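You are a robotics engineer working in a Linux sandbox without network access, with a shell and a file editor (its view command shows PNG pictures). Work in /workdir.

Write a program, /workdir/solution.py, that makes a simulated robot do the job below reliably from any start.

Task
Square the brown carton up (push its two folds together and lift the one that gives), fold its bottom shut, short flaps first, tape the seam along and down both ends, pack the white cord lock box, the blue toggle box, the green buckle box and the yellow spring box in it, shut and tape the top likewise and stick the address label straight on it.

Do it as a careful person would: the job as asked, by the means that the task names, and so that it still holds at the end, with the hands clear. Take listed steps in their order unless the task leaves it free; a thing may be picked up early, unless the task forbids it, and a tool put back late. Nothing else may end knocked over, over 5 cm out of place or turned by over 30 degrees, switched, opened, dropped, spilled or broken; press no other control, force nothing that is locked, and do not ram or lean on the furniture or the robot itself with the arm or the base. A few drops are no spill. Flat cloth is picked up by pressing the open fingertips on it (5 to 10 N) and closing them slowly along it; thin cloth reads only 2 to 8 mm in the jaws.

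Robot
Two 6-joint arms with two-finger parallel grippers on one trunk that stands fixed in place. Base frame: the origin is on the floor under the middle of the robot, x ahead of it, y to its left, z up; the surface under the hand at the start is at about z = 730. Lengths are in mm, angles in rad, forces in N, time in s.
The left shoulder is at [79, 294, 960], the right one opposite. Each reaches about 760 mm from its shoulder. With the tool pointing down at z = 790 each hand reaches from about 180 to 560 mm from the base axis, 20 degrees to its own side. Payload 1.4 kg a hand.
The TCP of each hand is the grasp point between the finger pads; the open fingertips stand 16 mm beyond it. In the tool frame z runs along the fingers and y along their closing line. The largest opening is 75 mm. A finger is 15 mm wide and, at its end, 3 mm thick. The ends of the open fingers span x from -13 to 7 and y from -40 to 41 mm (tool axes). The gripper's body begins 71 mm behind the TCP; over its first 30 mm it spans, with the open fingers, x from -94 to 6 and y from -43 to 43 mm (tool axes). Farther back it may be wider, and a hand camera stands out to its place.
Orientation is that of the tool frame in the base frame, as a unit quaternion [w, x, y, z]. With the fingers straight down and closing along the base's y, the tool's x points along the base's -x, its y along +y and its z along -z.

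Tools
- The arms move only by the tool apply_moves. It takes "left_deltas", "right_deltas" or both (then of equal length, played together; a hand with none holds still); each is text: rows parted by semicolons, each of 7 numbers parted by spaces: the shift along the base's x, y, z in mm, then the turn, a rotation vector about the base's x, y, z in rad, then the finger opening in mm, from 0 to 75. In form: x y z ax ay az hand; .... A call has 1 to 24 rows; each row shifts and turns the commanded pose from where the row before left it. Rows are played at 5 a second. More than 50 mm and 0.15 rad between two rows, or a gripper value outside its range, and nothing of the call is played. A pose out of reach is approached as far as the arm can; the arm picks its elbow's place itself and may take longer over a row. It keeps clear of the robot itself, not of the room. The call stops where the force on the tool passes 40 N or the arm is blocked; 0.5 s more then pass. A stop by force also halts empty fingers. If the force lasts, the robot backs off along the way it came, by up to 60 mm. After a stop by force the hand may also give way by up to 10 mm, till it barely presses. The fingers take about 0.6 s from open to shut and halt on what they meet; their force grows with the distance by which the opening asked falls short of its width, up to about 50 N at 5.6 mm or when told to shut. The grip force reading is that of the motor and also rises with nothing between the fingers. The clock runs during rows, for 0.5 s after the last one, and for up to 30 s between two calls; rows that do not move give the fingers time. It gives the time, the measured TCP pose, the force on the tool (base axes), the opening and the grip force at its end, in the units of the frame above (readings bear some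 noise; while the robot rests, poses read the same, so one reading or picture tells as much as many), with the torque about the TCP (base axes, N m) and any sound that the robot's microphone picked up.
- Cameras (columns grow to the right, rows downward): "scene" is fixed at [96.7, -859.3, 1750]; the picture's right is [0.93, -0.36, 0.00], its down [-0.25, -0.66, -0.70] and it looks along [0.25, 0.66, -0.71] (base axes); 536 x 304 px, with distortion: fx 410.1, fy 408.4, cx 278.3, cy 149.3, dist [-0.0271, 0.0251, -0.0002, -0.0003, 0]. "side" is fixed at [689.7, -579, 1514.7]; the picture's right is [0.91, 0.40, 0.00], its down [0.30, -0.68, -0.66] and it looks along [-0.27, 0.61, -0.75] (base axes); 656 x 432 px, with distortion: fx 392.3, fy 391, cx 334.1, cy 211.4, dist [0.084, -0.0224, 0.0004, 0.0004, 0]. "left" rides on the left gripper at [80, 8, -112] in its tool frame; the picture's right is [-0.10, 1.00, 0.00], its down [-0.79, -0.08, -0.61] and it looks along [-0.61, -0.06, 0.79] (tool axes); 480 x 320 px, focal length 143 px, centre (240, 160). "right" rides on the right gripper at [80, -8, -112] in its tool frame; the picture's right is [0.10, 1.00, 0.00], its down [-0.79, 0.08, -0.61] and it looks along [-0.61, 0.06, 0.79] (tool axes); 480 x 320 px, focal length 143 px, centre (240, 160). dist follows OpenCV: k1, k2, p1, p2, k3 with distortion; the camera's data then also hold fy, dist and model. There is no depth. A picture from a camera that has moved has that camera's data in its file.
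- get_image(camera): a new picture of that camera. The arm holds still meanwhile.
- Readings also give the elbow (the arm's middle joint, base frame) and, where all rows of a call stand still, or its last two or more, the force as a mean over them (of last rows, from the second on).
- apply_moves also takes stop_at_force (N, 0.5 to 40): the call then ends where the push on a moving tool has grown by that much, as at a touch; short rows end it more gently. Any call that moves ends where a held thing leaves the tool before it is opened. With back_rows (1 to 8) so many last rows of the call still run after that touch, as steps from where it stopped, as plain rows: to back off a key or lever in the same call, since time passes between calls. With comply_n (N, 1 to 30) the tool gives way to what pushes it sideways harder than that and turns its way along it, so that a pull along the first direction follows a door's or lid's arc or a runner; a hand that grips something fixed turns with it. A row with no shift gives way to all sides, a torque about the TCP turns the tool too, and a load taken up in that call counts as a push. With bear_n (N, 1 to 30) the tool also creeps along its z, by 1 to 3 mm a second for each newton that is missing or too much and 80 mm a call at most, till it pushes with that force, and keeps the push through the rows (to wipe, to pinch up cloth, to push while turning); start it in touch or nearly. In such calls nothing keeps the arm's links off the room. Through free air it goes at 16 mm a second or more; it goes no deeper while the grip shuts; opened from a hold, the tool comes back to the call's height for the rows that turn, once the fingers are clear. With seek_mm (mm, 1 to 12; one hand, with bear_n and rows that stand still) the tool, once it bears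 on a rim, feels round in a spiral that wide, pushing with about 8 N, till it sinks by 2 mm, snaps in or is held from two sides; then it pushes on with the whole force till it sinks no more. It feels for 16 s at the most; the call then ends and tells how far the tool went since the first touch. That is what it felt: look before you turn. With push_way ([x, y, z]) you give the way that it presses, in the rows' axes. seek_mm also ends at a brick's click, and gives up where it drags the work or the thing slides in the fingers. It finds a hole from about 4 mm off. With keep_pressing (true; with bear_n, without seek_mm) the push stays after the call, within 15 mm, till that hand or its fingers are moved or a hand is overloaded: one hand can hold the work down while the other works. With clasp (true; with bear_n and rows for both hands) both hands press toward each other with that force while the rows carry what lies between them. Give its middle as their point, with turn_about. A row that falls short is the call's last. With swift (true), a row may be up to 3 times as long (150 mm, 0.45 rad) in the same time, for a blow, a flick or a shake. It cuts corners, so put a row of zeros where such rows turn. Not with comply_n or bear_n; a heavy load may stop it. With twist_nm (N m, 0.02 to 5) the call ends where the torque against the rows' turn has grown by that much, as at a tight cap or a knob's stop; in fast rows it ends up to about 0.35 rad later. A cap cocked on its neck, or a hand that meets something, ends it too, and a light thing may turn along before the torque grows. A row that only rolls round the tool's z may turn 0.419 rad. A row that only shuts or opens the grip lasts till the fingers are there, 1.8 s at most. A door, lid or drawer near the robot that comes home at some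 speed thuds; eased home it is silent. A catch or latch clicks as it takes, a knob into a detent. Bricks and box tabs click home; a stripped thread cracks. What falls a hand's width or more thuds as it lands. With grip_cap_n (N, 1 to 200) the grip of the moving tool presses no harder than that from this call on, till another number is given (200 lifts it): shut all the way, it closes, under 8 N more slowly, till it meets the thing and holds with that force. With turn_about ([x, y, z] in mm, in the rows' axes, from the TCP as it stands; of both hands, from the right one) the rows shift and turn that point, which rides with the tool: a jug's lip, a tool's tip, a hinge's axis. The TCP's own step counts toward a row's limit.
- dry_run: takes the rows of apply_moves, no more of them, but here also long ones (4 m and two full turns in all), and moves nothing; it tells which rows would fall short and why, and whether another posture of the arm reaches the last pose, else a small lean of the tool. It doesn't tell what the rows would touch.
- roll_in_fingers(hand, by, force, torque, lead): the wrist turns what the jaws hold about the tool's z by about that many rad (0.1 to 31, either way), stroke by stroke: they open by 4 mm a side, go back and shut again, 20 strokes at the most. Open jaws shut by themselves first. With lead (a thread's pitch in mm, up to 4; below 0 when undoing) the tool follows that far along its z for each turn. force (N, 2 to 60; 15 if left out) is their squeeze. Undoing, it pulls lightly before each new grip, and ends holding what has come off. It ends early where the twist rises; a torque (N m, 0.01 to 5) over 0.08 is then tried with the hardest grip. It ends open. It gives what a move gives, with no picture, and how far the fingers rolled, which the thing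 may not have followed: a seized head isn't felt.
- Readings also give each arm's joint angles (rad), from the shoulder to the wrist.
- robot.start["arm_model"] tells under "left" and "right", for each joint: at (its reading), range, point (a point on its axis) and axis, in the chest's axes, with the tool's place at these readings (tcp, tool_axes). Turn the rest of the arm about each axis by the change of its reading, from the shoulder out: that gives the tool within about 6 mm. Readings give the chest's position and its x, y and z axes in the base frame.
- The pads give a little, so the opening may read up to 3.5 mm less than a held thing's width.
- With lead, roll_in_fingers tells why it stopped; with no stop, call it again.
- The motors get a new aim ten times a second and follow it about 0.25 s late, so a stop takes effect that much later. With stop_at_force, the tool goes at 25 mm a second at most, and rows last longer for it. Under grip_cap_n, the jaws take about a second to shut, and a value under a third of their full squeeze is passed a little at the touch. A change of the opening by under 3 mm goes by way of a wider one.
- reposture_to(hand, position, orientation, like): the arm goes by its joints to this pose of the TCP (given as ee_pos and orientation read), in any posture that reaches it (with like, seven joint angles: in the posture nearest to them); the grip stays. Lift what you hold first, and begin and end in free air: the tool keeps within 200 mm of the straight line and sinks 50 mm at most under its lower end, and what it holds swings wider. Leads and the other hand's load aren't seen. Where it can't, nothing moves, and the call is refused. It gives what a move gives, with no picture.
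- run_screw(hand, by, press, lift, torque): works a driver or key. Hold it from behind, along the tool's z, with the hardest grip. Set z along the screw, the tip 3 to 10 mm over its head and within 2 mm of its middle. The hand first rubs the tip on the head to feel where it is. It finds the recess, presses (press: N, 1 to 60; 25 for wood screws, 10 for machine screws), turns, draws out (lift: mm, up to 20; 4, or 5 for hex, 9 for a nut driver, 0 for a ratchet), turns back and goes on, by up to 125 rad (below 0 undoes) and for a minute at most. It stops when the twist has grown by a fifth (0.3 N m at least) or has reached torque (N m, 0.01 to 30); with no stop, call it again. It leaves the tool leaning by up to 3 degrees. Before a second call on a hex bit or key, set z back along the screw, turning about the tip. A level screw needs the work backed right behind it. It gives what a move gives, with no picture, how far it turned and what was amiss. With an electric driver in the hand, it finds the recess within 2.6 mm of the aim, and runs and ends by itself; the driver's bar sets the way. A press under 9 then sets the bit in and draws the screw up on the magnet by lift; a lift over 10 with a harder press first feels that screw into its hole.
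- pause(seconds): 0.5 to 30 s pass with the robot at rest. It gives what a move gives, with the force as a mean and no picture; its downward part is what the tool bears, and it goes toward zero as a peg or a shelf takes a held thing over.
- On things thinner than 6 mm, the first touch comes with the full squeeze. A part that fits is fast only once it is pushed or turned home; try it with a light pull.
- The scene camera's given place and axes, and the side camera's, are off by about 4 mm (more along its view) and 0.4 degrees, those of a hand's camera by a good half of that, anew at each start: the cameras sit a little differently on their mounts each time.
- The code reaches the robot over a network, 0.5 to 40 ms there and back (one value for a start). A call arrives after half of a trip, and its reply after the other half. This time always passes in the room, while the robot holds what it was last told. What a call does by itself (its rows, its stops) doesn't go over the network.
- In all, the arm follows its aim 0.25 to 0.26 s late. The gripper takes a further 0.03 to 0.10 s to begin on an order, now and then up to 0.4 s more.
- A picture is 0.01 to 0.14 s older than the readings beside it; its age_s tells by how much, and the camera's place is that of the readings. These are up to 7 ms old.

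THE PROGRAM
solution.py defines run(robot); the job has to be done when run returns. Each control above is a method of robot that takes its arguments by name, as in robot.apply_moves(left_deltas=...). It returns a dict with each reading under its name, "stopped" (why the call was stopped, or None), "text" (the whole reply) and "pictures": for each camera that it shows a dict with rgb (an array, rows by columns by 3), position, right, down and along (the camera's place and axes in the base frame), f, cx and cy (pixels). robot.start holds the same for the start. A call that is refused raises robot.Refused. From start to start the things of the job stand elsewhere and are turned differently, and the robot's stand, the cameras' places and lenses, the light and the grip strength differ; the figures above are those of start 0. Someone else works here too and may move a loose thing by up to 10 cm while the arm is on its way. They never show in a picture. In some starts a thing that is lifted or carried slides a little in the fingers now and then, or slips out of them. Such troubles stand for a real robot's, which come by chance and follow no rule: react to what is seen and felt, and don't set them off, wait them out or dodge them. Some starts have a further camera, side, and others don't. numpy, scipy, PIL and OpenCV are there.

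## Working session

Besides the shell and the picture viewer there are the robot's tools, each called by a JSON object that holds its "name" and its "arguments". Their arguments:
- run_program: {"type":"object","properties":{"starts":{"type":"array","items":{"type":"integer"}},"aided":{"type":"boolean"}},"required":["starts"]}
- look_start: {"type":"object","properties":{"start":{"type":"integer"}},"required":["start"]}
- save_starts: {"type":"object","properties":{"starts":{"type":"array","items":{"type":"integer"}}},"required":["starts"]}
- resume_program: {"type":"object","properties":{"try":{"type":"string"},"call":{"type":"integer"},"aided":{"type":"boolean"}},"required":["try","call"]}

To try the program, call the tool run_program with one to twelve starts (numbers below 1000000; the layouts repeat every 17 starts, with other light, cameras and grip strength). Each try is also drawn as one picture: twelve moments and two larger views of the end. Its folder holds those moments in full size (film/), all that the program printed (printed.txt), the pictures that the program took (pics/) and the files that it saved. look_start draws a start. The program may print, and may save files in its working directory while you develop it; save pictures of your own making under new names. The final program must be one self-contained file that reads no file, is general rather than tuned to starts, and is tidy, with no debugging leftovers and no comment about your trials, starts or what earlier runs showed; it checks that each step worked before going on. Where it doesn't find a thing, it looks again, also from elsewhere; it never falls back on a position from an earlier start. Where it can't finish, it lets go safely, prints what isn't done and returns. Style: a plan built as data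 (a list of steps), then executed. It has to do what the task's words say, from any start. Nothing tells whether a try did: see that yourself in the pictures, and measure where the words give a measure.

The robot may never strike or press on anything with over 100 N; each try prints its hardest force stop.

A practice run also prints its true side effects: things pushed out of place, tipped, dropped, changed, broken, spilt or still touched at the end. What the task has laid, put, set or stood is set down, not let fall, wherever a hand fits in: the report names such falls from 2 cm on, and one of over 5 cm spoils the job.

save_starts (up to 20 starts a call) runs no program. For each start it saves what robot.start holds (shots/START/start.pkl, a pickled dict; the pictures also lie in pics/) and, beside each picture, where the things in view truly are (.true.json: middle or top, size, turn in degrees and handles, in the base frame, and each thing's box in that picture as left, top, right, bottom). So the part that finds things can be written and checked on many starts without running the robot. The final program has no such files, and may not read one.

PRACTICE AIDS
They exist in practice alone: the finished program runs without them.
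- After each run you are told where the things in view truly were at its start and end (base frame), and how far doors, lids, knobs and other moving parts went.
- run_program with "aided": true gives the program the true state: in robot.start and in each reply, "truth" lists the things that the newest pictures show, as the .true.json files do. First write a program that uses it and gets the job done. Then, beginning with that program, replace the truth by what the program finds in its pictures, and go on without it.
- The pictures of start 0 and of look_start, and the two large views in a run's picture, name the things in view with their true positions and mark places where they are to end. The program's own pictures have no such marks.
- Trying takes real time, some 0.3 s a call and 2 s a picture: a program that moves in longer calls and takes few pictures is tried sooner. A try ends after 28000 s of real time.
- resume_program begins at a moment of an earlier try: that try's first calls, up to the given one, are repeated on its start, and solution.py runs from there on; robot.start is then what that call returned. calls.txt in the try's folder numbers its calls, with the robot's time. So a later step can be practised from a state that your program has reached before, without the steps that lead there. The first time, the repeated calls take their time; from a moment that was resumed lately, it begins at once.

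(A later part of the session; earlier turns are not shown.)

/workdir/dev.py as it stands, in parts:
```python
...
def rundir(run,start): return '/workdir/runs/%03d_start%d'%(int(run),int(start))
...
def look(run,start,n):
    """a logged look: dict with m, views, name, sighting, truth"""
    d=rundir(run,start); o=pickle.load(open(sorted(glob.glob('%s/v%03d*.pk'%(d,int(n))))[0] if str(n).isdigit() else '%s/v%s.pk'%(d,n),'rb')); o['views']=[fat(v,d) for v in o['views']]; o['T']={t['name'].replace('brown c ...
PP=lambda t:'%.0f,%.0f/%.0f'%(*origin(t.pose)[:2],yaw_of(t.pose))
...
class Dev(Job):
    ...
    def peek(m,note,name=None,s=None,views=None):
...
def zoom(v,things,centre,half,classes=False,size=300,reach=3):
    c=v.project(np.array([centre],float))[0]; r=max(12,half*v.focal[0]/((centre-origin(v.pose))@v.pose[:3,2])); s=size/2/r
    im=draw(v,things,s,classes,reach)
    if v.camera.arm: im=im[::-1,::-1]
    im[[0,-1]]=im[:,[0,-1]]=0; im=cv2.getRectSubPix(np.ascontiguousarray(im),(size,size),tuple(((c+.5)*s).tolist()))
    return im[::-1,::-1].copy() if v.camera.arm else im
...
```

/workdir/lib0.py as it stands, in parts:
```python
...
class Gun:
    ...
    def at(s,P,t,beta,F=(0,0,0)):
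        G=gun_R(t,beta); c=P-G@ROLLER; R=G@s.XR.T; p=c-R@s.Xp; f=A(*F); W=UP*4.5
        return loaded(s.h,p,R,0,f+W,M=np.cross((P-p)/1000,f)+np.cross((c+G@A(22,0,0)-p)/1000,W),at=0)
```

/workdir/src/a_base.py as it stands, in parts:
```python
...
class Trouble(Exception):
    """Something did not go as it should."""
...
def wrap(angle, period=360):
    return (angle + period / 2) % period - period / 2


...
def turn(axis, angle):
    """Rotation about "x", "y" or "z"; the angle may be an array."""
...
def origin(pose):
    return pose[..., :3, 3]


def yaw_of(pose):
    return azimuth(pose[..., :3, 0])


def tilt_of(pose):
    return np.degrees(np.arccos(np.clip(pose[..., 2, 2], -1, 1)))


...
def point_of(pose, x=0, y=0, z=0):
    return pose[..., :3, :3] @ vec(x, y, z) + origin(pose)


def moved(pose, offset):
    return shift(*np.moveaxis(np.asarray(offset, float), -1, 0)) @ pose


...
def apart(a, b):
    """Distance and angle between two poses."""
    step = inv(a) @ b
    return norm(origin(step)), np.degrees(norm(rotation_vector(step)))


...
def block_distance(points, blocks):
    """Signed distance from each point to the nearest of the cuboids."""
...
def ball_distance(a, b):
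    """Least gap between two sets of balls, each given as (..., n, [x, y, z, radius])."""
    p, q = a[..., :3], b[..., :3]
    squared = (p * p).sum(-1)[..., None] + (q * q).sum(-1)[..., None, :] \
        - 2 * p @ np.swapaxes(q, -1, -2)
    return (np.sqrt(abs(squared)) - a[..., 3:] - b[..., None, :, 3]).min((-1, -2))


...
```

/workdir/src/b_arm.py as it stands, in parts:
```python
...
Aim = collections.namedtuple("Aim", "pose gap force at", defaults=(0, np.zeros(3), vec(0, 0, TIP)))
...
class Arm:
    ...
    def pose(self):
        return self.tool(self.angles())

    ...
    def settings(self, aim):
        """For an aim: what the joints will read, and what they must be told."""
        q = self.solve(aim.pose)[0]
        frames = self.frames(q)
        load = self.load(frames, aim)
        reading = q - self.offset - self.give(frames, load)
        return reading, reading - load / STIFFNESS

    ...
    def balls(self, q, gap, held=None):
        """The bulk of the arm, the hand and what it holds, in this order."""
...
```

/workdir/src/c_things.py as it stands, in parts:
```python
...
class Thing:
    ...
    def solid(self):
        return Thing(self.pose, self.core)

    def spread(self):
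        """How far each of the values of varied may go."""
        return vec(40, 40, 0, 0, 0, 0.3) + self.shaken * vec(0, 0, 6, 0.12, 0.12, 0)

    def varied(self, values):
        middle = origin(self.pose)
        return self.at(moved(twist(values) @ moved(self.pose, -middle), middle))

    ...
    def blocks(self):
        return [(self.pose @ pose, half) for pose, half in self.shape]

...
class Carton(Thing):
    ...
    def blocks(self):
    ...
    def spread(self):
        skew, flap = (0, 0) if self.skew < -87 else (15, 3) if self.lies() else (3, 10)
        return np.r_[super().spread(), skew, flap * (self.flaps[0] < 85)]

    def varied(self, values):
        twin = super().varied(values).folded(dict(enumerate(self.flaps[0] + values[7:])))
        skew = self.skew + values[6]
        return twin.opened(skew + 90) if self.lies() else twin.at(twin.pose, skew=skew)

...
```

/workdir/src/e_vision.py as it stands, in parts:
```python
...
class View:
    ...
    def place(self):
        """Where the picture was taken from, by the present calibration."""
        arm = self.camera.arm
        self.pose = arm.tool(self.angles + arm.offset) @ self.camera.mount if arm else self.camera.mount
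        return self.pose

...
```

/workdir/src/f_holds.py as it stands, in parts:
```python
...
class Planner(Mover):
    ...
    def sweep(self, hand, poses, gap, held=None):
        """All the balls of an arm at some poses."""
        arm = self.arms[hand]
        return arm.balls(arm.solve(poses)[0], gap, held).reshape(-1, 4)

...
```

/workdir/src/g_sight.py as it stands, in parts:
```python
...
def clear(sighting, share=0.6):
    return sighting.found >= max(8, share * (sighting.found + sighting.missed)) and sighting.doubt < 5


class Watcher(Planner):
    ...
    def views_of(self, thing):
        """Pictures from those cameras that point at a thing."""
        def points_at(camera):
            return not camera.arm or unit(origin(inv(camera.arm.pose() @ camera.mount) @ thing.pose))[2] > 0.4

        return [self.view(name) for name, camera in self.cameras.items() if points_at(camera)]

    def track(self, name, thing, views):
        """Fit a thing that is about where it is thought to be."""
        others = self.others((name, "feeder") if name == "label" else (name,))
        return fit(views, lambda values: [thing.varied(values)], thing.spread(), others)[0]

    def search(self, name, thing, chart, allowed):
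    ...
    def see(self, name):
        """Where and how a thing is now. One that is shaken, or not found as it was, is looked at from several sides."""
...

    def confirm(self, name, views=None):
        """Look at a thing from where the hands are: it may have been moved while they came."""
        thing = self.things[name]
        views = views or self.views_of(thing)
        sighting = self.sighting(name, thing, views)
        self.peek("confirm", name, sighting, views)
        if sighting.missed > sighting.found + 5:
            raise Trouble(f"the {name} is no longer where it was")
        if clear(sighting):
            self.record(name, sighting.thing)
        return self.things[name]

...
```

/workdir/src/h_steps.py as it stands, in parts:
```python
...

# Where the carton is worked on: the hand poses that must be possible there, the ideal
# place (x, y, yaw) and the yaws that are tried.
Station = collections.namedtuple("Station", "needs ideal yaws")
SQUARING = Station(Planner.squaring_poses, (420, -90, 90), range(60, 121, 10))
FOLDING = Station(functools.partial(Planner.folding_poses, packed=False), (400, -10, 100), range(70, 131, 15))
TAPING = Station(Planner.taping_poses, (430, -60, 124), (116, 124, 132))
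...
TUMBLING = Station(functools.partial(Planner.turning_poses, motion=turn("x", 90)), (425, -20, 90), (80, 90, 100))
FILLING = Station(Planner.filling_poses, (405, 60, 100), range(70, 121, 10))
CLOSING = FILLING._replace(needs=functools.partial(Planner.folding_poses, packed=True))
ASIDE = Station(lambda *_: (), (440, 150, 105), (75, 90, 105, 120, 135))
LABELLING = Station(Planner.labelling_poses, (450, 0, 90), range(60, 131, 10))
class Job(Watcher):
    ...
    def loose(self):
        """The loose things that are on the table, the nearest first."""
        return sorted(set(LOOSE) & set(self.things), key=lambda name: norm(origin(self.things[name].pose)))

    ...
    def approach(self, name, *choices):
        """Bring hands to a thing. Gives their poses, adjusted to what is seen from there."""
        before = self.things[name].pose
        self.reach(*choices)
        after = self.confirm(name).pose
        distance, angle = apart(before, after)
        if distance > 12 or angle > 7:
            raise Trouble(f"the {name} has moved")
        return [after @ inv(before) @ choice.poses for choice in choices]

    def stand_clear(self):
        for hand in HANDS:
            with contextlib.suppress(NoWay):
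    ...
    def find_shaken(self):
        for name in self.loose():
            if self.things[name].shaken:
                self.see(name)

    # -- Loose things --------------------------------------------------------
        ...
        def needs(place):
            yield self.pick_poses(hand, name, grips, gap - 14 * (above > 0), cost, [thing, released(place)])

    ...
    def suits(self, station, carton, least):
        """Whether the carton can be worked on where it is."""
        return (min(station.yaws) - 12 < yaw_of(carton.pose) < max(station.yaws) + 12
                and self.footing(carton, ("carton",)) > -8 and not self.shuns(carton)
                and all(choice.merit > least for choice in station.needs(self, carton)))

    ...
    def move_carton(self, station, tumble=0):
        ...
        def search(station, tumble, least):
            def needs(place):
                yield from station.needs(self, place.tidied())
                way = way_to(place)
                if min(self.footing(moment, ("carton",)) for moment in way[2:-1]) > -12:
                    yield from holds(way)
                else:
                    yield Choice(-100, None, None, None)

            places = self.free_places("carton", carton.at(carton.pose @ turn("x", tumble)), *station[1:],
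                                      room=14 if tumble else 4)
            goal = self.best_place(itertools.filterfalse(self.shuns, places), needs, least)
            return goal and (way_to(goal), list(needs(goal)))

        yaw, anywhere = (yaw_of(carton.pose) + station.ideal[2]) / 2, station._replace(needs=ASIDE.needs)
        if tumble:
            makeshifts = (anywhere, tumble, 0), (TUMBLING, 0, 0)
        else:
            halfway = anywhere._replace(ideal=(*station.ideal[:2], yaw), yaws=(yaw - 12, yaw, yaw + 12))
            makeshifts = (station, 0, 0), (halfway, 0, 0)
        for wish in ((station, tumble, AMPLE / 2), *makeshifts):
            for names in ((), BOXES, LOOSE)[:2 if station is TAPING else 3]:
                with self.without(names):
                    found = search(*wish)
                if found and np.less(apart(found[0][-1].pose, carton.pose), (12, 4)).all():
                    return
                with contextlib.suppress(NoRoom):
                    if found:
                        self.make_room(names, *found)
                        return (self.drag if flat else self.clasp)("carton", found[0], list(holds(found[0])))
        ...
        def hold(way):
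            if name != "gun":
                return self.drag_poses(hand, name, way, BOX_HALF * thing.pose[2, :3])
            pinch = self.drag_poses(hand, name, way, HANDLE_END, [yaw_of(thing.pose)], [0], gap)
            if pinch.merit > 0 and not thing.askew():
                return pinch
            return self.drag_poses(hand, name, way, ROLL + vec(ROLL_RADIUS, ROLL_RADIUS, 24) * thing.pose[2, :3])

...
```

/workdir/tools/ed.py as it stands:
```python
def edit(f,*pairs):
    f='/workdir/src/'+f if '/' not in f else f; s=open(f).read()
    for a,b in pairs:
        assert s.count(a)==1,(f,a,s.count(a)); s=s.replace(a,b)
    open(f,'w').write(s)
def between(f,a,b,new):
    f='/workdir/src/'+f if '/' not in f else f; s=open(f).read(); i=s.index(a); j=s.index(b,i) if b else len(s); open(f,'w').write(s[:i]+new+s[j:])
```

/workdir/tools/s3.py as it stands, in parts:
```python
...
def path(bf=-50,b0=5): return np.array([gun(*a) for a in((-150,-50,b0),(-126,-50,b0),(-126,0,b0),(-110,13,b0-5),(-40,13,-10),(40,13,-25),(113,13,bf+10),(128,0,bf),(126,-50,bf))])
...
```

View /workdir/v/m.png

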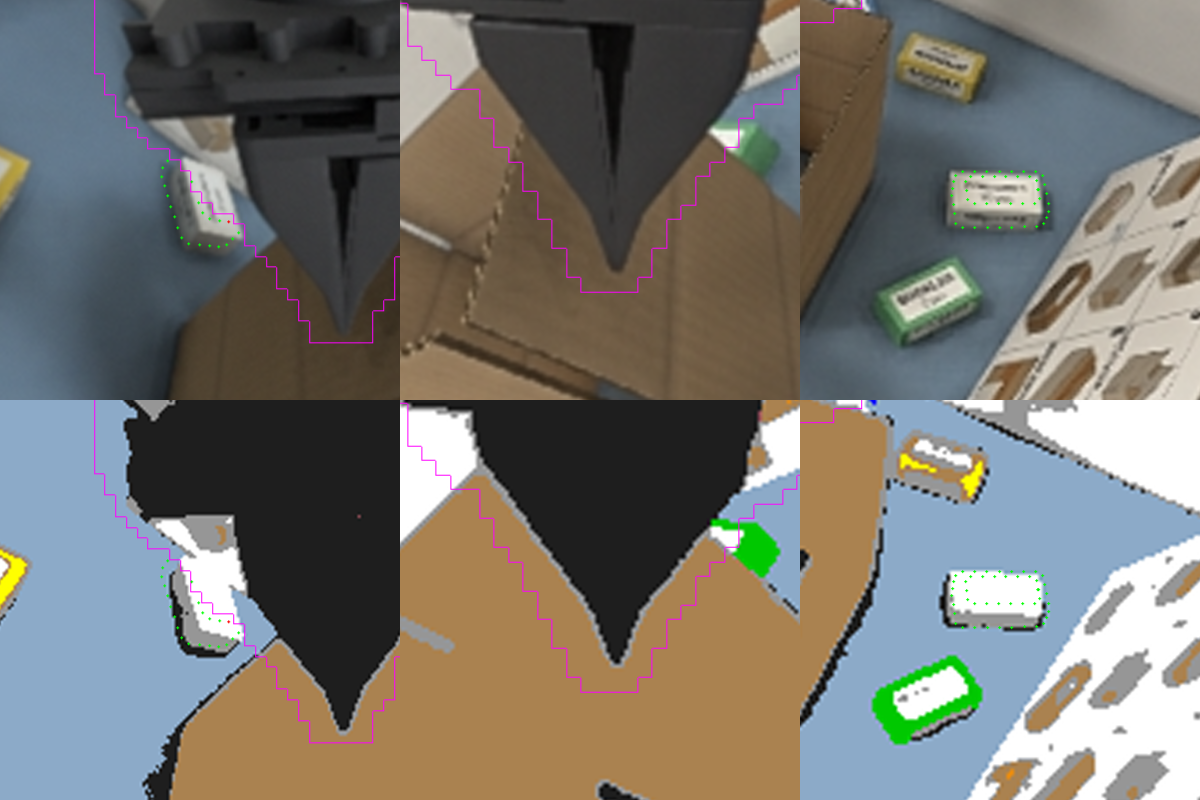

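```bash
cd /workdir && python - <<'E'
import sys; sys.path[:0]=['tools']
from ed import *
edit('g_sight.py',
('''        """Fit a thing that is about where it is thought to be."""
        others = self.others((name, "feeder") if name == "label" else (name,))
        return fit(views, lambda values: [thing.varied(values)], thing.spread(), others)[0]
''','''        """Fit a thing that is about where it is thought to be. The outline of another one does not count."""
        others = self.others((name, "feeder") if name == "label" else (name,))
        sighting, = fit(views, lambda values: [thing.varied(values)], thing.spread(), others)
        taken = [b for other in others if not other.shaken for b in other.solid().blocks()]
        return sighting if block_distance(origin(sighting.thing.pose), taken) > 0 else sighting._replace(found=0)
'''),
('''    def confirm(self, name, views=None):
        """Look at a thing from where the hands are: it may have been moved while they came."""
        thing = self.things[name]
        views = views or self.views_of(thing)
        sighting = self.sighting(name, thing, views)
''','''    def has_moved(self, name):
        """Whether the pictures at hand show that a thing has left its place. It then counts as shaken."""
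        thing = self.things[name]
        sighting = self.sighting(name, thing, list(self.views.values()))
        if clear(sighting) and apart(thing.pose, sighting.thing.pose)[0] > 22:
            thing = sighting.thing
        elif thing.shaken or sighting.missed < 2 * sighting.found + 20:
            return False
        self.peek("moved", name, sighting, list(self.views.values()))
        self.things[name] = thing.at(thing.pose, shaken=True)
        return True

    def confirm(self, name):
        """Look at a thing from where the hands are: it may have been moved while they came."""
        thing = self.things[name]
        views = self.views_of(thing)
        sighting = self.sighting(name, thing, views)
'''))
edit('h_steps.py',
('''            raise Trouble(f"the {name} has moved")
        return [after''','''            raise Trouble(f"the {name} has moved")
        for other in self.loose():
            if other != name and self.has_moved(other):
                raise Trouble(f"the {other} has moved")
        return [after'''),
('''        for name in self.loose():
            with contextlib.suppress(Trouble):
                self.confirm(name)
        flat''','''        for name in filter(self.has_moved, self.loose()):
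            self.see(name)
        flat'''))
E
OMP_NUM_THREADS=1 python - <<'E'
import sys; sys.path[:0]=['/workdir','/workdir/tools']
from dev import *
o=look(79,7,'148grec'); m=o['m']; n='green buckle box'
print(PP(m.things[n])); x=m.track(n,m.things[n],o['views']); print(x[1:],PP(x.thing)); x=m.sighting(n,m.things[n],o['views']); print(x[1:],PP(x.thing))
t=m.things[n]
cv2.imwrite('v/m.png',np.vstack([np.hstack([zoom(v,[t],origin(t.pose),160,c,300) for v in o['views'][-3:]]) for c in (False,True)]))
E
```

```text
598,34/62
(30, 26, np.float64(3.0342167695079314)) 597,33/62
(30, 26, np.float64(3.0342167695079314)) 597,33/62
```

View /workdir/v/m.png

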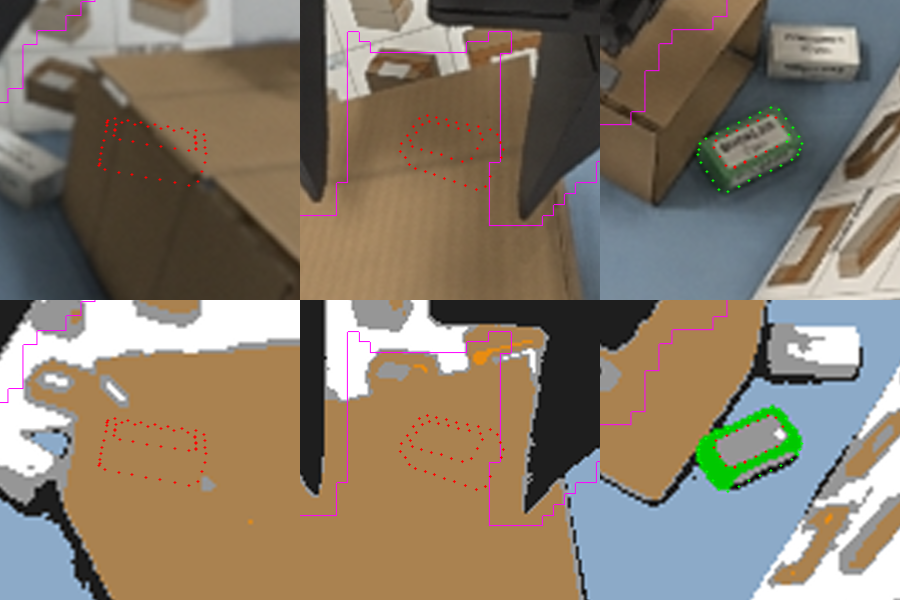

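```bash
cd /workdir && cat > /tmp/st.py <<'E'
import sys; sys.path[:0]=['/workdir','/workdir/tools']
from dev import *
R=[]
for s in map(int,sys.argv[1:]):
    ids=sorted(f.split('/v')[-1][:-3] for f in glob.glob(rundir(79,s)+'/v*cars.pk'))[::3]
    for i in ids:
        o=look(79,s,i); m=o['m']; m.things['carton']=o['sighting'].thing
        for n in BOXES[1:]:
            T=o['T'].get(n)
            if n not in m.things or not T or T['tilt'] or norm(origin(m.things[n].pose)-T['centre'])>15: continue
            t=SMALL_THINGS[n].at(m.things[n].pose); r=[BOXES.index(n)]
            for p in (t.patches,[t.patches[0],(('white','grey'),t.patches[1][1])],t.patches[:1]):
                x=m.track(n,t.at(t.pose,patches=p),o['views']); r+=[x.found,x.missed,clear(x),x.missed>.3*x.found+2,clear(x)*abs(wrap(yaw_of(x.thing.pose)-T['yaw'],180))]
            R.append(r)
R=np.array(R,float)
for k in (1,2,3): print(BOXES[k],(R[:,0]==k).sum(),R[R[:,0]==k,1:].sum(0).reshape(3,5).round().tolist())
E
export OMP_NUM_THREADS=1; (python /tmp/st.py 0 4 6 7 8 > /tmp/fa1.txt 2>&1 &  python /tmp/st.py 10 11 13 14 16 > /tmp/fa2.txt 2>&1; wait); cat /tmp/fa1.txt /tmp/fa2.txt
```

```text
blue toggle box 39 [[1609.0, 314.0, 24.0, 8.0, 15.0], [1608.0, 308.0, 25.0, 6.0, 28.0], [765.0, 238.0, 21.0, 9.0, 36.0]]
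green buckle box 26 [[1238.0, 116.0, 22.0, 0.0, 17.0], [1237.0, 113.0, 22.0, 0.0, 17.0], [645.0, 94.0, 20.0, 0.0, 21.0]]
yellow spring box 41 [[1499.0, 450.0, 26.0, 13.0, 33.0], [1616.0, 357.0, 27.0, 12.0, 33.0], [928.0, 116.0, 27.0, 4.0, 32.0]]
blue toggle box 38 [[1307.0, 267.0, 21.0, 4.0, 20.0], [1307.0, 265.0, 21.0, 5.0, 19.0], [711.0, 214.0, 17.0, 8.0, 34.0]]
green buckle box 42 [[1779.0, 233.0, 29.0, 4.0, 15.0], [1740.0, 270.0, 28.0, 4.0, 14.0], [938.0, 185.0, 26.0, 6.0, 19.0]]
yellow spring box 42 [[1341.0, 389.0, 21.0, 9.0, 24.0], [1323.0, 400.0, 19.0, 13.0, 16.0], [756.0, 193.0, 16.0, 10.0, 14.0]]
```

```bash
cd /workdir && grep -E "==|clasp|TROUBLE|see carton|drag|put" runs/079_start14/log.txt | cut -c1-150 | sed -n '1,200p' | awk '/== 2/{p=1} p' | head -50
```

```text
== 2 square the carton up #83 157s real 243 cpu 31
#107 200s see carton 184/3 d0.9 lrs 457,30/94 sk1 [-1. -0. -2.  0.] lies err [ 4.  2. -0.] 0.6 sk0 fl[nan  0.  0. nan]
== 3 stand the carton bottom up #107 200s real 290 cpu 32
#107 clasp 460,-55/85 [22, 30]
#121 236s see carton 109/6 d0.8 lrs 460,-53/85 sk1 [-1. -0. -2. -0.] err [5. 3. 0.] -0.6 sk2 fl[0. 0. 0. 0.]
== 4 fold the short bottom flaps #121 236s real 345 cpu 43
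#121 clasp 460,80/85 [30, 30]
#135 270s see carton 164/4 d1.1 lrs 462,80/87 sk6 [-2. -1. -2. -0.] err [5. 3. 0.] 0.1 sk7 fl[0. 0. 0. 0.]
#135 clasp 490,-55/85 [30, 30]
#148 295s see carton 139/2 d1.4 lrs 451,-45/100 sk25 [-3. -0. -0.  0.] err [5. 1. 0.] 0.1 sk26 fl[ 0. nan  0.  0.]
#148 clasp 490,-100/100 [30, 30]
#161 317s see carton 143/1 d1.0 lrs 485,-99/111 sk27 [-2. -2. -1. -1.] err [6. 3. 0.] 0.3 sk26 fl[0. 0. 0. 0.]
#161 clasp 460,-10/94 [30, 30]
#170 TROUBLE fold the short bottom flaps: the carton does not get to its place
#179 359s see carton 210/8 d1.0 lrs 459,-6/105 sk26 [-2. -1. -2.  0.] err [6. 2. 0.] 0.5 sk26 fl[ 0.  0.  0. nan]
#179 clasp 460,-10/90 [30, 30]
#192 390s see carton 98/7 d1.0 lrs 438,4/104 sk26 [-1. -2. -3. -1.] err [4. 3. 0.] 0.3 sk26 fl[0. 0. 0. 0.]
#192 clasp 490,-10/90 [30, 30]
#205 425s see carton 135/7 d1.1 lrs 480,-8/102 sk26 [-2.  1. -1. -2.] err [4. 3. 0.] 0.0 sk27 fl[0. 0. 0. 0.]
#205 clasp 460,-10/89 [30, 30]
#218 452s see carton 117/5 d0.9 lrs 461,-6/102 sk26 [-0. -2. -2. -2.] err [4. 3. 0.] -0.0 sk26 fl[0. 0. 0. 0.]
#218 clasp 460,-10/89 [30, 29]
#227 TROUBLE fold the short bottom flaps: the carton does not get to its place
#236 498s see carton 204/7 d1.0 lrs 457,-8/103 sk26 [-1. -1.  3.  1.] err [6. 3. 0.] 0.6 sk26 fl[0. 0. 0. 0.]
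#236 clasp 460,-10/89 [30, 30]
#249 531s see carton 145/5 d0.9 lrs 456,-5/103 sk27 [-1. -3. -2. -1.] err [5. 3. 0.] 0.2 sk27 fl[0. 0. 0. 0.]
#249 clasp 460,-10/89 [30, 30]
#262 560s see carton 116/3 d0.9 lrs 440,3/104 sk27 [-1. -3. -3. -0.] err [5. 4. 0.] 0.3 sk27 fl[ 0. nan  0.  0.]
#262 clasp 490,-10/90 [30, 30]
#275 596s see carton 141/10 d1.1 lrs 480,-11/103 sk27 [-2.  2. -1. -2.] err [3. 3. 0.] -0.1 sk27 fl[0. 0. 0. 0.]
#275 clasp 460,-10/89 [30, 30]
#284 TROUBLE fold the short bottom flaps: the carton does not get to its place
#292 634s see carton 196/2 d1.0 lrs 465,-3/103 sk26 [-1. -1.  5. -1.] err [5. 4. 0.] 0.4 sk26 fl[0. 0. 0. 0.]
#292 clasp 460,80/89 [30, 30]
#306 670s see carton 130/8 d0.8 lrs 462,84/101 sk25 [-1. -2. -2. -1.] err [5. 3. 0.] -0.0 sk26 fl[0. 0. 0. 0.]
#306 clasp 460,80/89 [30, 30]
#319 697s see carton 149/1 d0.9 lrs 419,103/122 sk27 [-2. -5. -3. -0.] err [5. 4. 0.] 0.2 sk27 fl[0. 0. 0. 0.]
#319 TROUBLE fold the short bottom flaps: no place to work on the carton
#328 742s see carton 221/10 d0.9 lrs 420,102/122 sk27 [-3. -2. -2. -0.] err [5. 2. 0.] 0.7 sk27 fl[0. 0. 0. 0.]
#328 TROUBLE fold the short bottom flaps: no place to work on the carton
#337 781s see carton 229/12 d1.0 lrs 420,102/122 sk27 [-2. -1.  1. -0.] err [5. 3. 0.] 0.6 sk27 fl[0. 0. 0. 0.]
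#337 TROUBLE fold the short bottom flaps: no place to work on the carton
```

```bash
cd /workdir && python - <<'E'
import sys; sys.path[:0]=['tools']
from ed import *
edit('h_steps.py',
('''# Where the carton is worked on: the hand poses that must be possible there, the ideal
# place (x, y, yaw) and the yaws that are tried.
Station = collections.namedtuple("Station", "needs ideal yaws")
SQUARING''','''
class Station(collections.namedtuple("Station", "needs ideal yaws urgent", defaults=(None,))):
    """Where the carton is worked on.

    It names the hand poses that are to be possible there, the ideal place (x, y, yaw), the yaws
    that are tried, and how many of the poses are enough to leave the carton where it is.
    """

    def first(self, count):
        return self._replace(needs=lambda *given: itertools.islice(self.needs(*given), count))


SQUARING'''),
('''(400, -10, 100), range(70, 131, 15))''','''(400, -10, 100), range(70, 131, 15), 2)'''),
('''packed=True))
ASIDE''','''packed=True), urgent=2)
ASIDE'''),
('''for choice in station.needs(self, carton)))''','''for choice in station.first(station.urgent).needs(self, carton)))'''),
('''turn("x", tumble)), *station[1:],
''','''turn("x", tumble)), station.ideal, station.yaws,
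'''),
('''        yaw, anywhere = (yaw_of(carton.pose) + station.ideal[2]) / 2, station._replace(needs=ASIDE.needs)
        if tumble:
            makeshifts = (anywhere, tumble, 0), (TUMBLING, 0, 0)
        else:
            halfway = anywhere._replace(ideal=(*station.ideal[:2], yaw), yaws=(yaw - 12, yaw, yaw + 12))
            makeshifts = (station, 0, 0), (halfway, 0, 0)
        for wish in ((station, tumble, AMPLE / 2), *makeshifts):
''','''        wishes = [(station, tumble, AMPLE / 2), (station.first(station.urgent), tumble, 0)]
        if tumble:
            wishes += [(station.first(0), tumble, 0), (TUMBLING, 0, 0)]
        else:
            yaw = (yaw_of(carton.pose) + station.ideal[2]) / 2
            wishes.append((ASIDE._replace(ideal=(*station.ideal[:2], yaw), yaws=(yaw - 12, yaw, yaw + 12)), 0, 0))
        for wish in wishes:
'''))
E
for s in 4 6; do echo "-- $s"; awk '/== 24/{p=1} p' runs/079_start$s/log.txt | grep -v "^ *File\|^    \|^$\|confirm [wbgy]" | cut -c1-190 | head -32; done
```

```text
-- 4
== 24 stick the address label on #900 1538s real 2328 cpu 117
#900 1538s see carton 117/6 d1.0 lrs 478,-50/138 sk-1 [90. 90. 90. 90.] err [5. 0. 0.] 0.0 sk-2 fl[ 90.  90. 100.  90.]
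#900 1538s see gun 136/25 d1.0 lrs 384,-378/72 err [ 3. -2.  0.] -0.0
#900 TROUBLE stick the address label on: no place to work on the carton
#909 1580s see carton 162/9 d0.9 lrs 477,-50/138 sk-2 [90. 90. 90. 90.] err [ 4. -0.  0.] 0.1 sk-2 fl[ 90.  90. 100.  90.]
#909 1580s see gun 157/24 d0.7 lrs 385,-378/72 err [ 4. -2.  0.] 0.1
#909 clasp 450,0/130 [22, 30]
#916 1628s confirm carton 111/18 d0.9 lrs 478,-49/139 sk-1 [90. 90. 90. 90.] err [5. 2. 0.] 0.4 sk-2 fl[ 90.  90. 100.  90.]
#923 1636s see carton 122/22 d0.9 lrs 450,1/131 sk-2 [90. 90. 90. 90.] err [ 4.  2. -0.] 0.3 sk-2 fl[ 90.  90. 100.  90.]
#923 1636s see label 42/0 d1.9 lrs 651,-359/0 err [ 8. -2.  0.] 0.3
#930 1652s confirm label 80/0 d1.7 lrs 649,-359/1 err [ 6. -2.  0.] 0.6
#942 1672s confirm carton 149/8 d0.8 lrs 449,-0/130 sk-2 [90. 90. 90. 90.] err [3. 0. 0.] -0.2 sk-2 fl[ 90.  90. 100.  90.]
#949 1683s laid label 13/10 d2.9 lrs 428,-16/-48 err [  4.   3. -11.] -0.7 tilt 13
  !! 955 right hand out of reach, approached as far as the arm can: row 1 (row 1: the arm would meet the other arm; short by 9.0 mm and 0.0 rad)
  !! 955 stop right trail 47mm 1deg F[-0. -2.  0.] push [0. 0. 0.]
#955 TROUBLE stick the address label on: the arm stopped (out of reach)
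  !! 958 right hand out of reach, approached as far as the arm can: row 3 (row 3: the arm would meet the other arm; short by 5.0 mm and 0.0 rad)
  !! 958 stop left trail 34mm 2deg F[ 1. -1. -1.] push [0. 0. 0.]
  !! 958 stop right trail 39mm 2deg F[ 2. -0. -0.] push [0. 0. 0.]
#968 1719s see carton 188/8 d0.9 lrs 450,-0/131 sk-1 [90. 90. 90. 90.] err [4. 1. 0.] 0.2 sk-2 fl[ 90.  90. 100.  90.]
Traceback (most recent call last):
KeyError: 'label'
#968 TROUBLE stick the address label on: 'label'
#977 1730s see carton 162/5 d1.0 lrs 449,-0/131 sk-2 [90. 90. 90. 90.] err [3. 0. 0.] 0.1 sk-2 fl[ 90.  90. 100.  90.]
Traceback (most recent call last):
KeyError: 'label'
#977 TROUBLE stick the address label on: 'label'
#986 1740s see carton 205/10 d0.9 lrs 449,-1/131 sk-2 [90. 90. 90. 90.] err [ 3. -1.  0.] 0.1 sk-2 fl[ 90.  90. 100.  90.]
Traceback (most recent call last):
KeyError: 'label'
#986 TROUBLE stick the address label on: 'label'
END step 24 troubles #986 sim 1740 real 2861 cpu 376 pics 332
-- 6
== 24 stick the address label on #862 1448s real 2270 cpu 87
#862 1448s see carton 161/7 d0.9 lrs 472,-5/133 sk-1 [90. 90. 90. 90.] err [ 5. -2.  0.] 0.1 sk-1 fl[90. 90. 99. 90.]
#862 1448s see label 74/0 d1.1 lrs 626,-277/-13 err [ 4. -2.  0.] 0.5
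#868 1455s confirm label 55/0 d1.8 lrs 628,-277/-13 err [ 6. -2.  0.] 1.1
#881 1475s confirm carton 163/6 d0.8 lrs 471,-5/133 sk-2 [90. 90. 90. 90.] err [ 4. -1.  0.] -0.2 sk-1 fl[90. 90. 99. 90.]
#888 1490s laid label 6/1 d5.2 lrs 445,-26/-44 err [ -1.  -2. -11.] -1.3 tilt 13
  !! 894 right hand out of reach, approached as far as the arm can: row 3 (row 3: the arm would meet the other arm; short by 4.0 mm and 0.0 rad)
  !! 894 stop right trail 19mm 1deg F[ 0. -3. -0.] push [0. 0. 0.]
#894 TROUBLE stick the address label on: the arm stopped (out of reach)
  !! 897 right hand out of reach, approached as far as the arm can: row 3 (row 3: the arm would meet the other arm; short by 6.0 mm and 0.0 rad)
  !! 897 stop left trail 33mm 1deg F[-0.  1. -0.] push [0. 0. 0.]
  !! 897 stop right trail 38mm 1deg F[ 0.  1. -0.] push [0. 0. 0.]
#907 1528s see carton 161/7 d0.9 lrs 471,-5/133 sk-2 [90. 90. 90. 90.] err [ 5. -2.  0.] -0.1 sk-1 fl[90. 90. 99. 90.]
Traceback (most recent call last):
KeyError: 'label'
#907 TROUBLE stick the address label on: 'label'
#916 1536s see carton 175/6 d0.9 lrs 472,-6/133 sk-2 [90. 90. 90. 90.] err [ 5. -2. -0.] 0.2 sk-1 fl[90. 90. nan 90.]
Traceback (most recent call last):
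KeyError: 'label'
#916 TROUBLE stick the address label on: 'label'
#925 1547s see carton 181/4 d0.8 lrs 472,-6/133 sk-2 [90. 90. 90. 90.] err [ 5. -3.  0.] -0.1 sk-1 fl[90. 90. 99. 90.]
Traceback (most recent call last):
KeyError: 'label'
#925 TROUBLE stick the address label on: 'label'
#934 1556s see carton 161/3 d0.9 lrs 471,-6/133 sk-1 [90. 90. 90. 90.] err [ 4. -2.  0.] 0.0 sk-1 fl[90. 90. 99. 90.]
Traceback (most recent call last):
KeyError: 'label'
#934 TROUBLE stick the address label on: 'label'
END step 24 troubles #934 sim 1556 real 2417 cpu 90 pics 304
```

```bash
cd /workdir && cat src/b_arm.py; cat > /tmp/lb.py <<'E'
import sys; sys.path[:0]=['/workdir','/workdir/tools']
from dev import *
for s,i in ((4,'949labl'),(6,'888labl')):
    o=look(79,s,i); m=o['m']; (hold,press,goal),planned=m.label_hold
    print(hold.hand,hold.merit,press.merit)
    A,B=m.arms[hold.hand],m.arms[press.hand]; A.held=None
    along=(planned@goal)[:3,0]
    for name,p in (('on',hold.poses[4]),('off',hold.poses[5]),('1',moved(hold.poses[5],5*Z-12*along)),('3',moved(hold.poses[5],15*Z-38*along))):
        a=A.balls(A.settings(Aim(p,12))[1],12); b=B.balls(B.settings(Aim(press.poses[1],0,-11*Z))[1],0)
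        d=norm(a[:,None,:3]-b[:,:3],axis=-1)-a[:,None,3]-b[:,3]
        print(' ',name,round(d.min()),np.unravel_index(d.argmin(),d.shape),'unloaded',round(ball_distance(m.sweep(hold.hand,p,12),m.sweep(press.hand,press.poses[1],0))))
E
OMP_NUM_THREADS=1 python /tmp/lb.py
```

```text
# ---------------------------------------------------------------------------
# The arms: kinematics, softness and bulk
# ---------------------------------------------------------------------------

ARM_BASE = {"left": shift(60, 300, 960), "right": shift(60, -300, 960)}
LINKS = np.array([[0, 0, 0], [20, 0, 0], [0, 0, 264], [-60, 0, 245], [0, 0, 74], [0, 0, 0]], float)
JOINT_AXES = "zyyyxz"
WRIST_TO_TCP = vec(44, 0, 166.4)
JOINT_LOW = vec(-2.52, -1.48, 0.09, -1.48, 0.09, -2.0)
JOINT_HIGH = vec(2.96, 2.0, 2.99, 1.48, 3.05, 2.0)
STIFFNESS = vec(80, 80, 80, 10, 10, 10)                 # N m / rad, of the motors
FLEX = vec(0.6, 0.55, 0.65, 5.5, 9.9, 8.0) * 1e-3       # rad / N m, not in the readings
PLAY = vec(0, 0, 0, 1.5, 1.4, 1.3) * 1e-3               # rad, taken up under load
SWING_PLAY = 2.65e-3                                    # rad that the first joint trails
DRAG = vec(5, 10, 10, 8.5, 9, 8) * 1e-3                 # rad that friction holds back
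SLACK, SLACK_PER_NEWTON = 22, 4.8                       # mm that a pushing tool may trail its command
SAG = 43                                                # and one that carries something
TIP = 16                                                # fingertips beyond the TCP
TIP_CORNERS = np.array([[x, y, TIP] for x in (-11, 5) for y in (-3, 3)], float)
SHUT_FINGERS = np.array([[x, side * np.interp(z, (-42, -15, TIP), (20, 8, 3)), z]
                         for z in range(TIP, -41, -4) for side in (-1, 1)
                         for x in (6, np.interp(z, (-40, 0, TIP), (-58, -18, -12)))])
OPEN = 75

# The bulk of an arm as balls: x, y, z, radius.
LINK_BALLS = {
    1: [[0, 0, z, 42] for z in (0, 66, 132, 198, 264)],
    2: [[-35, 0, 15, 44]] + [[-60, 0, z, 37] for z in (50, 100, 150, 200)],
    3: [[0, 0, 0, 40], [0, 0, 38, 34], [0, 0, 74, 35], [-45, 0, 74, 35], [-72, 0, 74, 35]],
}
PALM_BALLS = ([[x, y, -80, 19] for x in (-76, -44, -10) for y in (-26, 26)]
              + [[-44, 0, -105, 32], [-44, 0, -135, 32], [-78, 0, -100, 18], [-8, 0, -72, 18]]
              + [[x, 0, -124, 9] for x in (0, 20, 40, 60)] + [[86, 0, -122, 22]])
FINGER_BALLS = ([[x, 17, -62, 17] for x in (-80, -56, -32, -7)]
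                + [[x, 9, -40, 13] for x in (-52, -28, -4)]
                + [[x, 5, -20, 9] for x in (-30, -15, 0)]
                + [[x, 3, -3, 6] for x in (-15, 1)] + [[x, 1.5, 12, 4] for x in (-8, 2)])
BODY_BALLS = sum(map(len, LINK_BALLS.values())) + len(PALM_BALLS) + 2 * (len(FINGER_BALLS) - 4)

# Where the tool is to be, its opening, and the force that it is to exert at a point of its own.
Aim = collections.namedtuple("Aim", "pose gap force at", defaults=(0, np.zeros(3), vec(0, 0, TIP)))

# A commanded pose, the one to rest on if the call ends there (friction holds the arm), and the opening.
Order = collections.namedtuple("Order", "pose rest gap")


def hand_balls(gap):
    """The balls of a hand in the tool frame; the fingertips come last."""
    fingers = [[x, side * (y + gap / 2), z, r] for x, y, z, r in FINGER_BALLS for side in (-1, 1)]
    return np.array(PALM_BALLS + fingers, float)


class Arm:
    def __init__(self, hand):
        self.hand = hand
        self.signs = np.where([1, 0, 0, 0, 1, 1], SIGN[hand], 1)
        self.base = ARM_BASE[hand]          # where the arm truly stands
        self.offset = np.zeros(6)           # true joint angles less their readings
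        self.mount = None                   # the camera in the tool frame
        self.reading = None
        self.command = None                 # the pose that the robot was last told
        self.sure = False                   # whether that pose is known exactly
        self.lead = np.zeros(6)             # how far the command runs ahead, against friction
        self.aim = Aim(None, OPEN)
        self.held = None                    # a Thing whose pose is in the tool frame

    def holding(self, thing):
        twin = copy.copy(self)
        twin.held = thing
        return twin

    def frames(self, q):
        """The frames of the six links and of the tool."""
        angles = np.degrees(q - vec(0, 0, 0, 0, np.pi / 2, 0)) * self.signs
        frames = [self.base]
        for k, axis in enumerate(JOINT_AXES):
            link = turn(axis, angles[..., k])
            link[..., :3, 3] = LINKS[k]
            frames.append(frames[-1] @ link)
        return frames[1:] + [frames[-1] @ shift(*WRIST_TO_TCP)]

    def tool(self, q):
        return self.frames(q)[-1]

    def told(self, q):
        """The pose that the robot, with its own model, takes these joint angles for."""
        q = np.clip(q, JOINT_LOW + 0.005, JOINT_HIGH - 0.005)
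        return ARM_BASE[self.hand] @ inv(self.base) @ self.tool(q)

    def solve(self, pose):
        """Joint angles for tool poses, and how far (rad) they are from any limit."""
        pose = inv(self.base) @ pose
        wrist = point_of(pose, *-WRIST_TO_TCP)
        swing = azimuth(wrist)
        local = turn("z", -swing) @ pose
        pitch = (np.arctan2(local[..., 0, 2], local[..., 2, 2]) + 0.5) % (2 * np.pi) - 0.5
        out = norm(wrist[..., :2], axis=-1) - LINKS[1, 0] - LINKS[4, 2] * np.sin(pitch)
        up = wrist[..., 2] - LINKS[4, 2] * np.cos(pitch)
        span, upper, fore = np.hypot(out, up), norm(LINKS[2]), norm(LINKS[3])
        bend = np.arccos(np.clip((span ** 2 - upper ** 2 - fore ** 2) / (2 * upper * fore), -1, 1))
        shoulder = np.arctan2(out, up) - np.arctan2(fore * np.sin(bend), upper + fore * np.cos(bend))
        elbow = bend - np.arctan2(LINKS[3, 0], LINKS[3, 2])
        q = self.signs * np.stack([np.radians(swing), shoulder, elbow, pitch - shoulder - elbow,
                                   -np.arcsin(np.clip(local[..., 1, 2], -1, 1)),
                                   np.arctan2(local[..., 1, 0], local[..., 1, 1])], -1)
        q[..., 4] += np.pi / 2
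        spare = np.minimum(q - self.offset - JOINT_LOW, JOINT_HIGH - q + self.offset).min(-1)
        return q, np.minimum(spare, (upper + fore - span - 6) / 200)

    def torques(self, frames, point, force, joints=6):
        """Torques (N m) that a force at a point of the arm puts on its first joints."""
        axes = np.stack([frames[k][..., :3, "xyz".index(a)] for k, a in enumerate(JOINT_AXES)], -2)
        levers = point[..., None, :] - np.stack([origin(frame) for frame in frames[:6]], -2)
        moments = np.cross(levers, force[..., None, :])
        return (axes * moments).sum(-1) * self.signs * (np.arange(6) < joints) / 1000

    def load(self, frames, aim):
        """Torques from the push and from what the hand holds."""
        torque = self.torques(frames, point_of(frames[6], *aim.at), -aim.force)
        if self.held:
            middle = point_of(frames[6] @ self.held.pose, *self.held.middle)
            torque = torque + self.torques(frames, middle, -self.held.weight * Z)
        return torque

    def give(self, frames, load=0):
        """How far the joints give beyond their readings, under weight and load."""
        torque = (load + self.torques(frames, point_of(frames[6], -40, 0, -100), -9 * Z)
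                  + self.torques(frames, origin(frames[3]), -10 * Z, 3)
                  + self.torques(frames, origin(frames[2]), -12 * Z, 2))
        return FLEX * torque + PLAY * np.tanh(torque / 0.03)

    def angles(self):
        """The true joint angles."""
        q = self.reading + self.offset
        frames = self.frames(q)
        q[0] -= SWING_PLAY * np.clip(2 * self.lead[0] / DRAG[0], -1, 1)
        return q + self.give(frames, self.load(frames, self.aim))

    def pose(self):
        return self.tool(self.angles())

    def strength(self, aim):
        """How many times an aim's push the arm can give before the robot reports it as blocked."""
        q = self.solve(aim.pose)[0]
        frames = self.frames(q)
        trail = norm(origin(self.tool(q + self.load(frames, aim) / STIFFNESS) - frames[6]), axis=-1)
        push = norm(aim.force, axis=-1)
        return SLACK / np.maximum(trail * (push > 0) - SLACK_PER_NEWTON * push, 1)

    def settings(self, aim):
        """For an aim: what the joints will read, and what they must be told."""
        q = self.solve(aim.pose)[0]
        frames = self.frames(q)
        load = self.load(frames, aim)
        reading = q - self.offset - self.give(frames, load)
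        return reading, reading - load / STIFFNESS

    def order(self, aim):
        """What the robot is told for an aim."""
        reading, told = self.settings(aim)
        told = told + self.lead
        trail = norm(origin(self.tool(told) - self.tool(reading))) * (not aim.force.any())
        return Order(self.told(told), self.told(reading + (told - reading) * SAG / max(trail, SAG)), aim.gap)

    def balls(self, q, gap, held=None):
        """The bulk of the arm, the hand and what it holds, in this order."""
        frames = self.frames(q)
        parts = [carry_balls(frames[k], np.array(balls, float)) for k, balls in LINK_BALLS.items()]
        parts.append(carry_balls(frames[6], hand_balls(gap)))
        if held:
            parts.append(carry_balls(frames[6] @ held.pose, held.balls))
        return np.concatenate(parts, -2)
right 5.180518366182851 19.3141605280422
  on 25 (np.int64(44), np.int64(19)) unloaded 23
  off 17 (np.int64(10), np.int64(3)) unloaded 30
  1 6 (np.int64(10), np.int64(3)) unloaded 19
  3 -14 (np.int64(10), np.int64(3)) unloaded -6
right 18.503223419189453 15.225652156032758
  on 11 (np.int64(44), np.int64(20)) unloaded 23
  off 27 (np.int64(54), np.int64(20)) unloaded 54
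  1 34 (np.int64(10), np.int64(3)) unloaded 45
  3 10 (np.int64(10), np.int64(3)) unloaded 19
```

```bash
cd /workdir && cat > /tmp/lb.py <<'E'
import sys; sys.path[:0]=['/workdir','/workdir/tools']
from dev import *
rows=[]
for s,i,j in ((4,'949labl','942carc'),(6,'888labl','881carc')):
    o=look(79,s,i); m=o['m']; (hold,press,goal),planned=m.label_hold
    A=m.arms[hold.hand]; C=m.things['carton']
    print('lag',m.lag(hold.hand),m.reply[hold.hand+'_wrist_force'],'tips',point_of(inv(C.pose@goal)@A.pose(),0,0,TIP),'pitch',np.degrees(np.arcsin(-A.pose()[2,2])),o['T']['address label'], origin(C.pose@goal))
    t=A.held.at(C.pose@goal); ims=[zoom(v,[],origin(t.pose),90,0,330) for v in o['views']]
    o=look(79,s,j); A=o['m'].arms[hold.hand]; t=A.held.at(A.pose()@A.held.pose); print(o['T'].get('address label'),origin(t.pose),tilt_of(t.pose))
    rows.append(np.hstack(ims+[zoom(v,[],origin(t.pose),90,0,330) for v in o['views'][-2:]]))
cv2.imwrite('v/m.png',np.vstack(rows))
E
OMP_NUM_THREADS=1 python /tmp/lb.py
```

```text
lag [-2.5 -2.6 -9.3] [0.1, -0.1, 3.7] tips [-37.9   1.    9.3] pitch 26.93801478006286 {'name': 'address label', 'centre': [424.0, -19.0, 838.0], 'size': [76.0, 114.0, 0.0], 'yaw': -137.0, 'tilt': 13, 'foot_top_z': [825.0, 851.0]} [424.9 -21.2 827.5]
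{'name': 'address label', 'centre': [423.0, -27.0, 880.0], 'size': [76.0, 114.0, 0.0], 'yaw': -136.0, 'tilt': 40, 'foot_top_z': [839.0, 920.0]} [436.1 -30.5 901.7] 6.351130758637407
lag [-0.4  2.5 -7. ] [0.0, -1.8, 3.4] tips [-35.4  -4.    7. ] pitch 26.81770742145672 {'name': 'address label', 'centre': [446.0, -24.0, 838.0], 'size': [76.0, 114.0, 0.0], 'yaw': -133.0, 'tilt': 13, 'foot_top_z': [825.0, 851.0]} [447.5 -26.8 827.5]
{'name': 'address label', 'centre': [447.0, -30.0, 879.0], 'size': [76.0, 114.0, 0.0], 'yaw': -132.0, 'tilt': 41, 'foot_top_z': [838.0, 920.0]} [459.1 -38.8 903.6] 1.803837956021878
```

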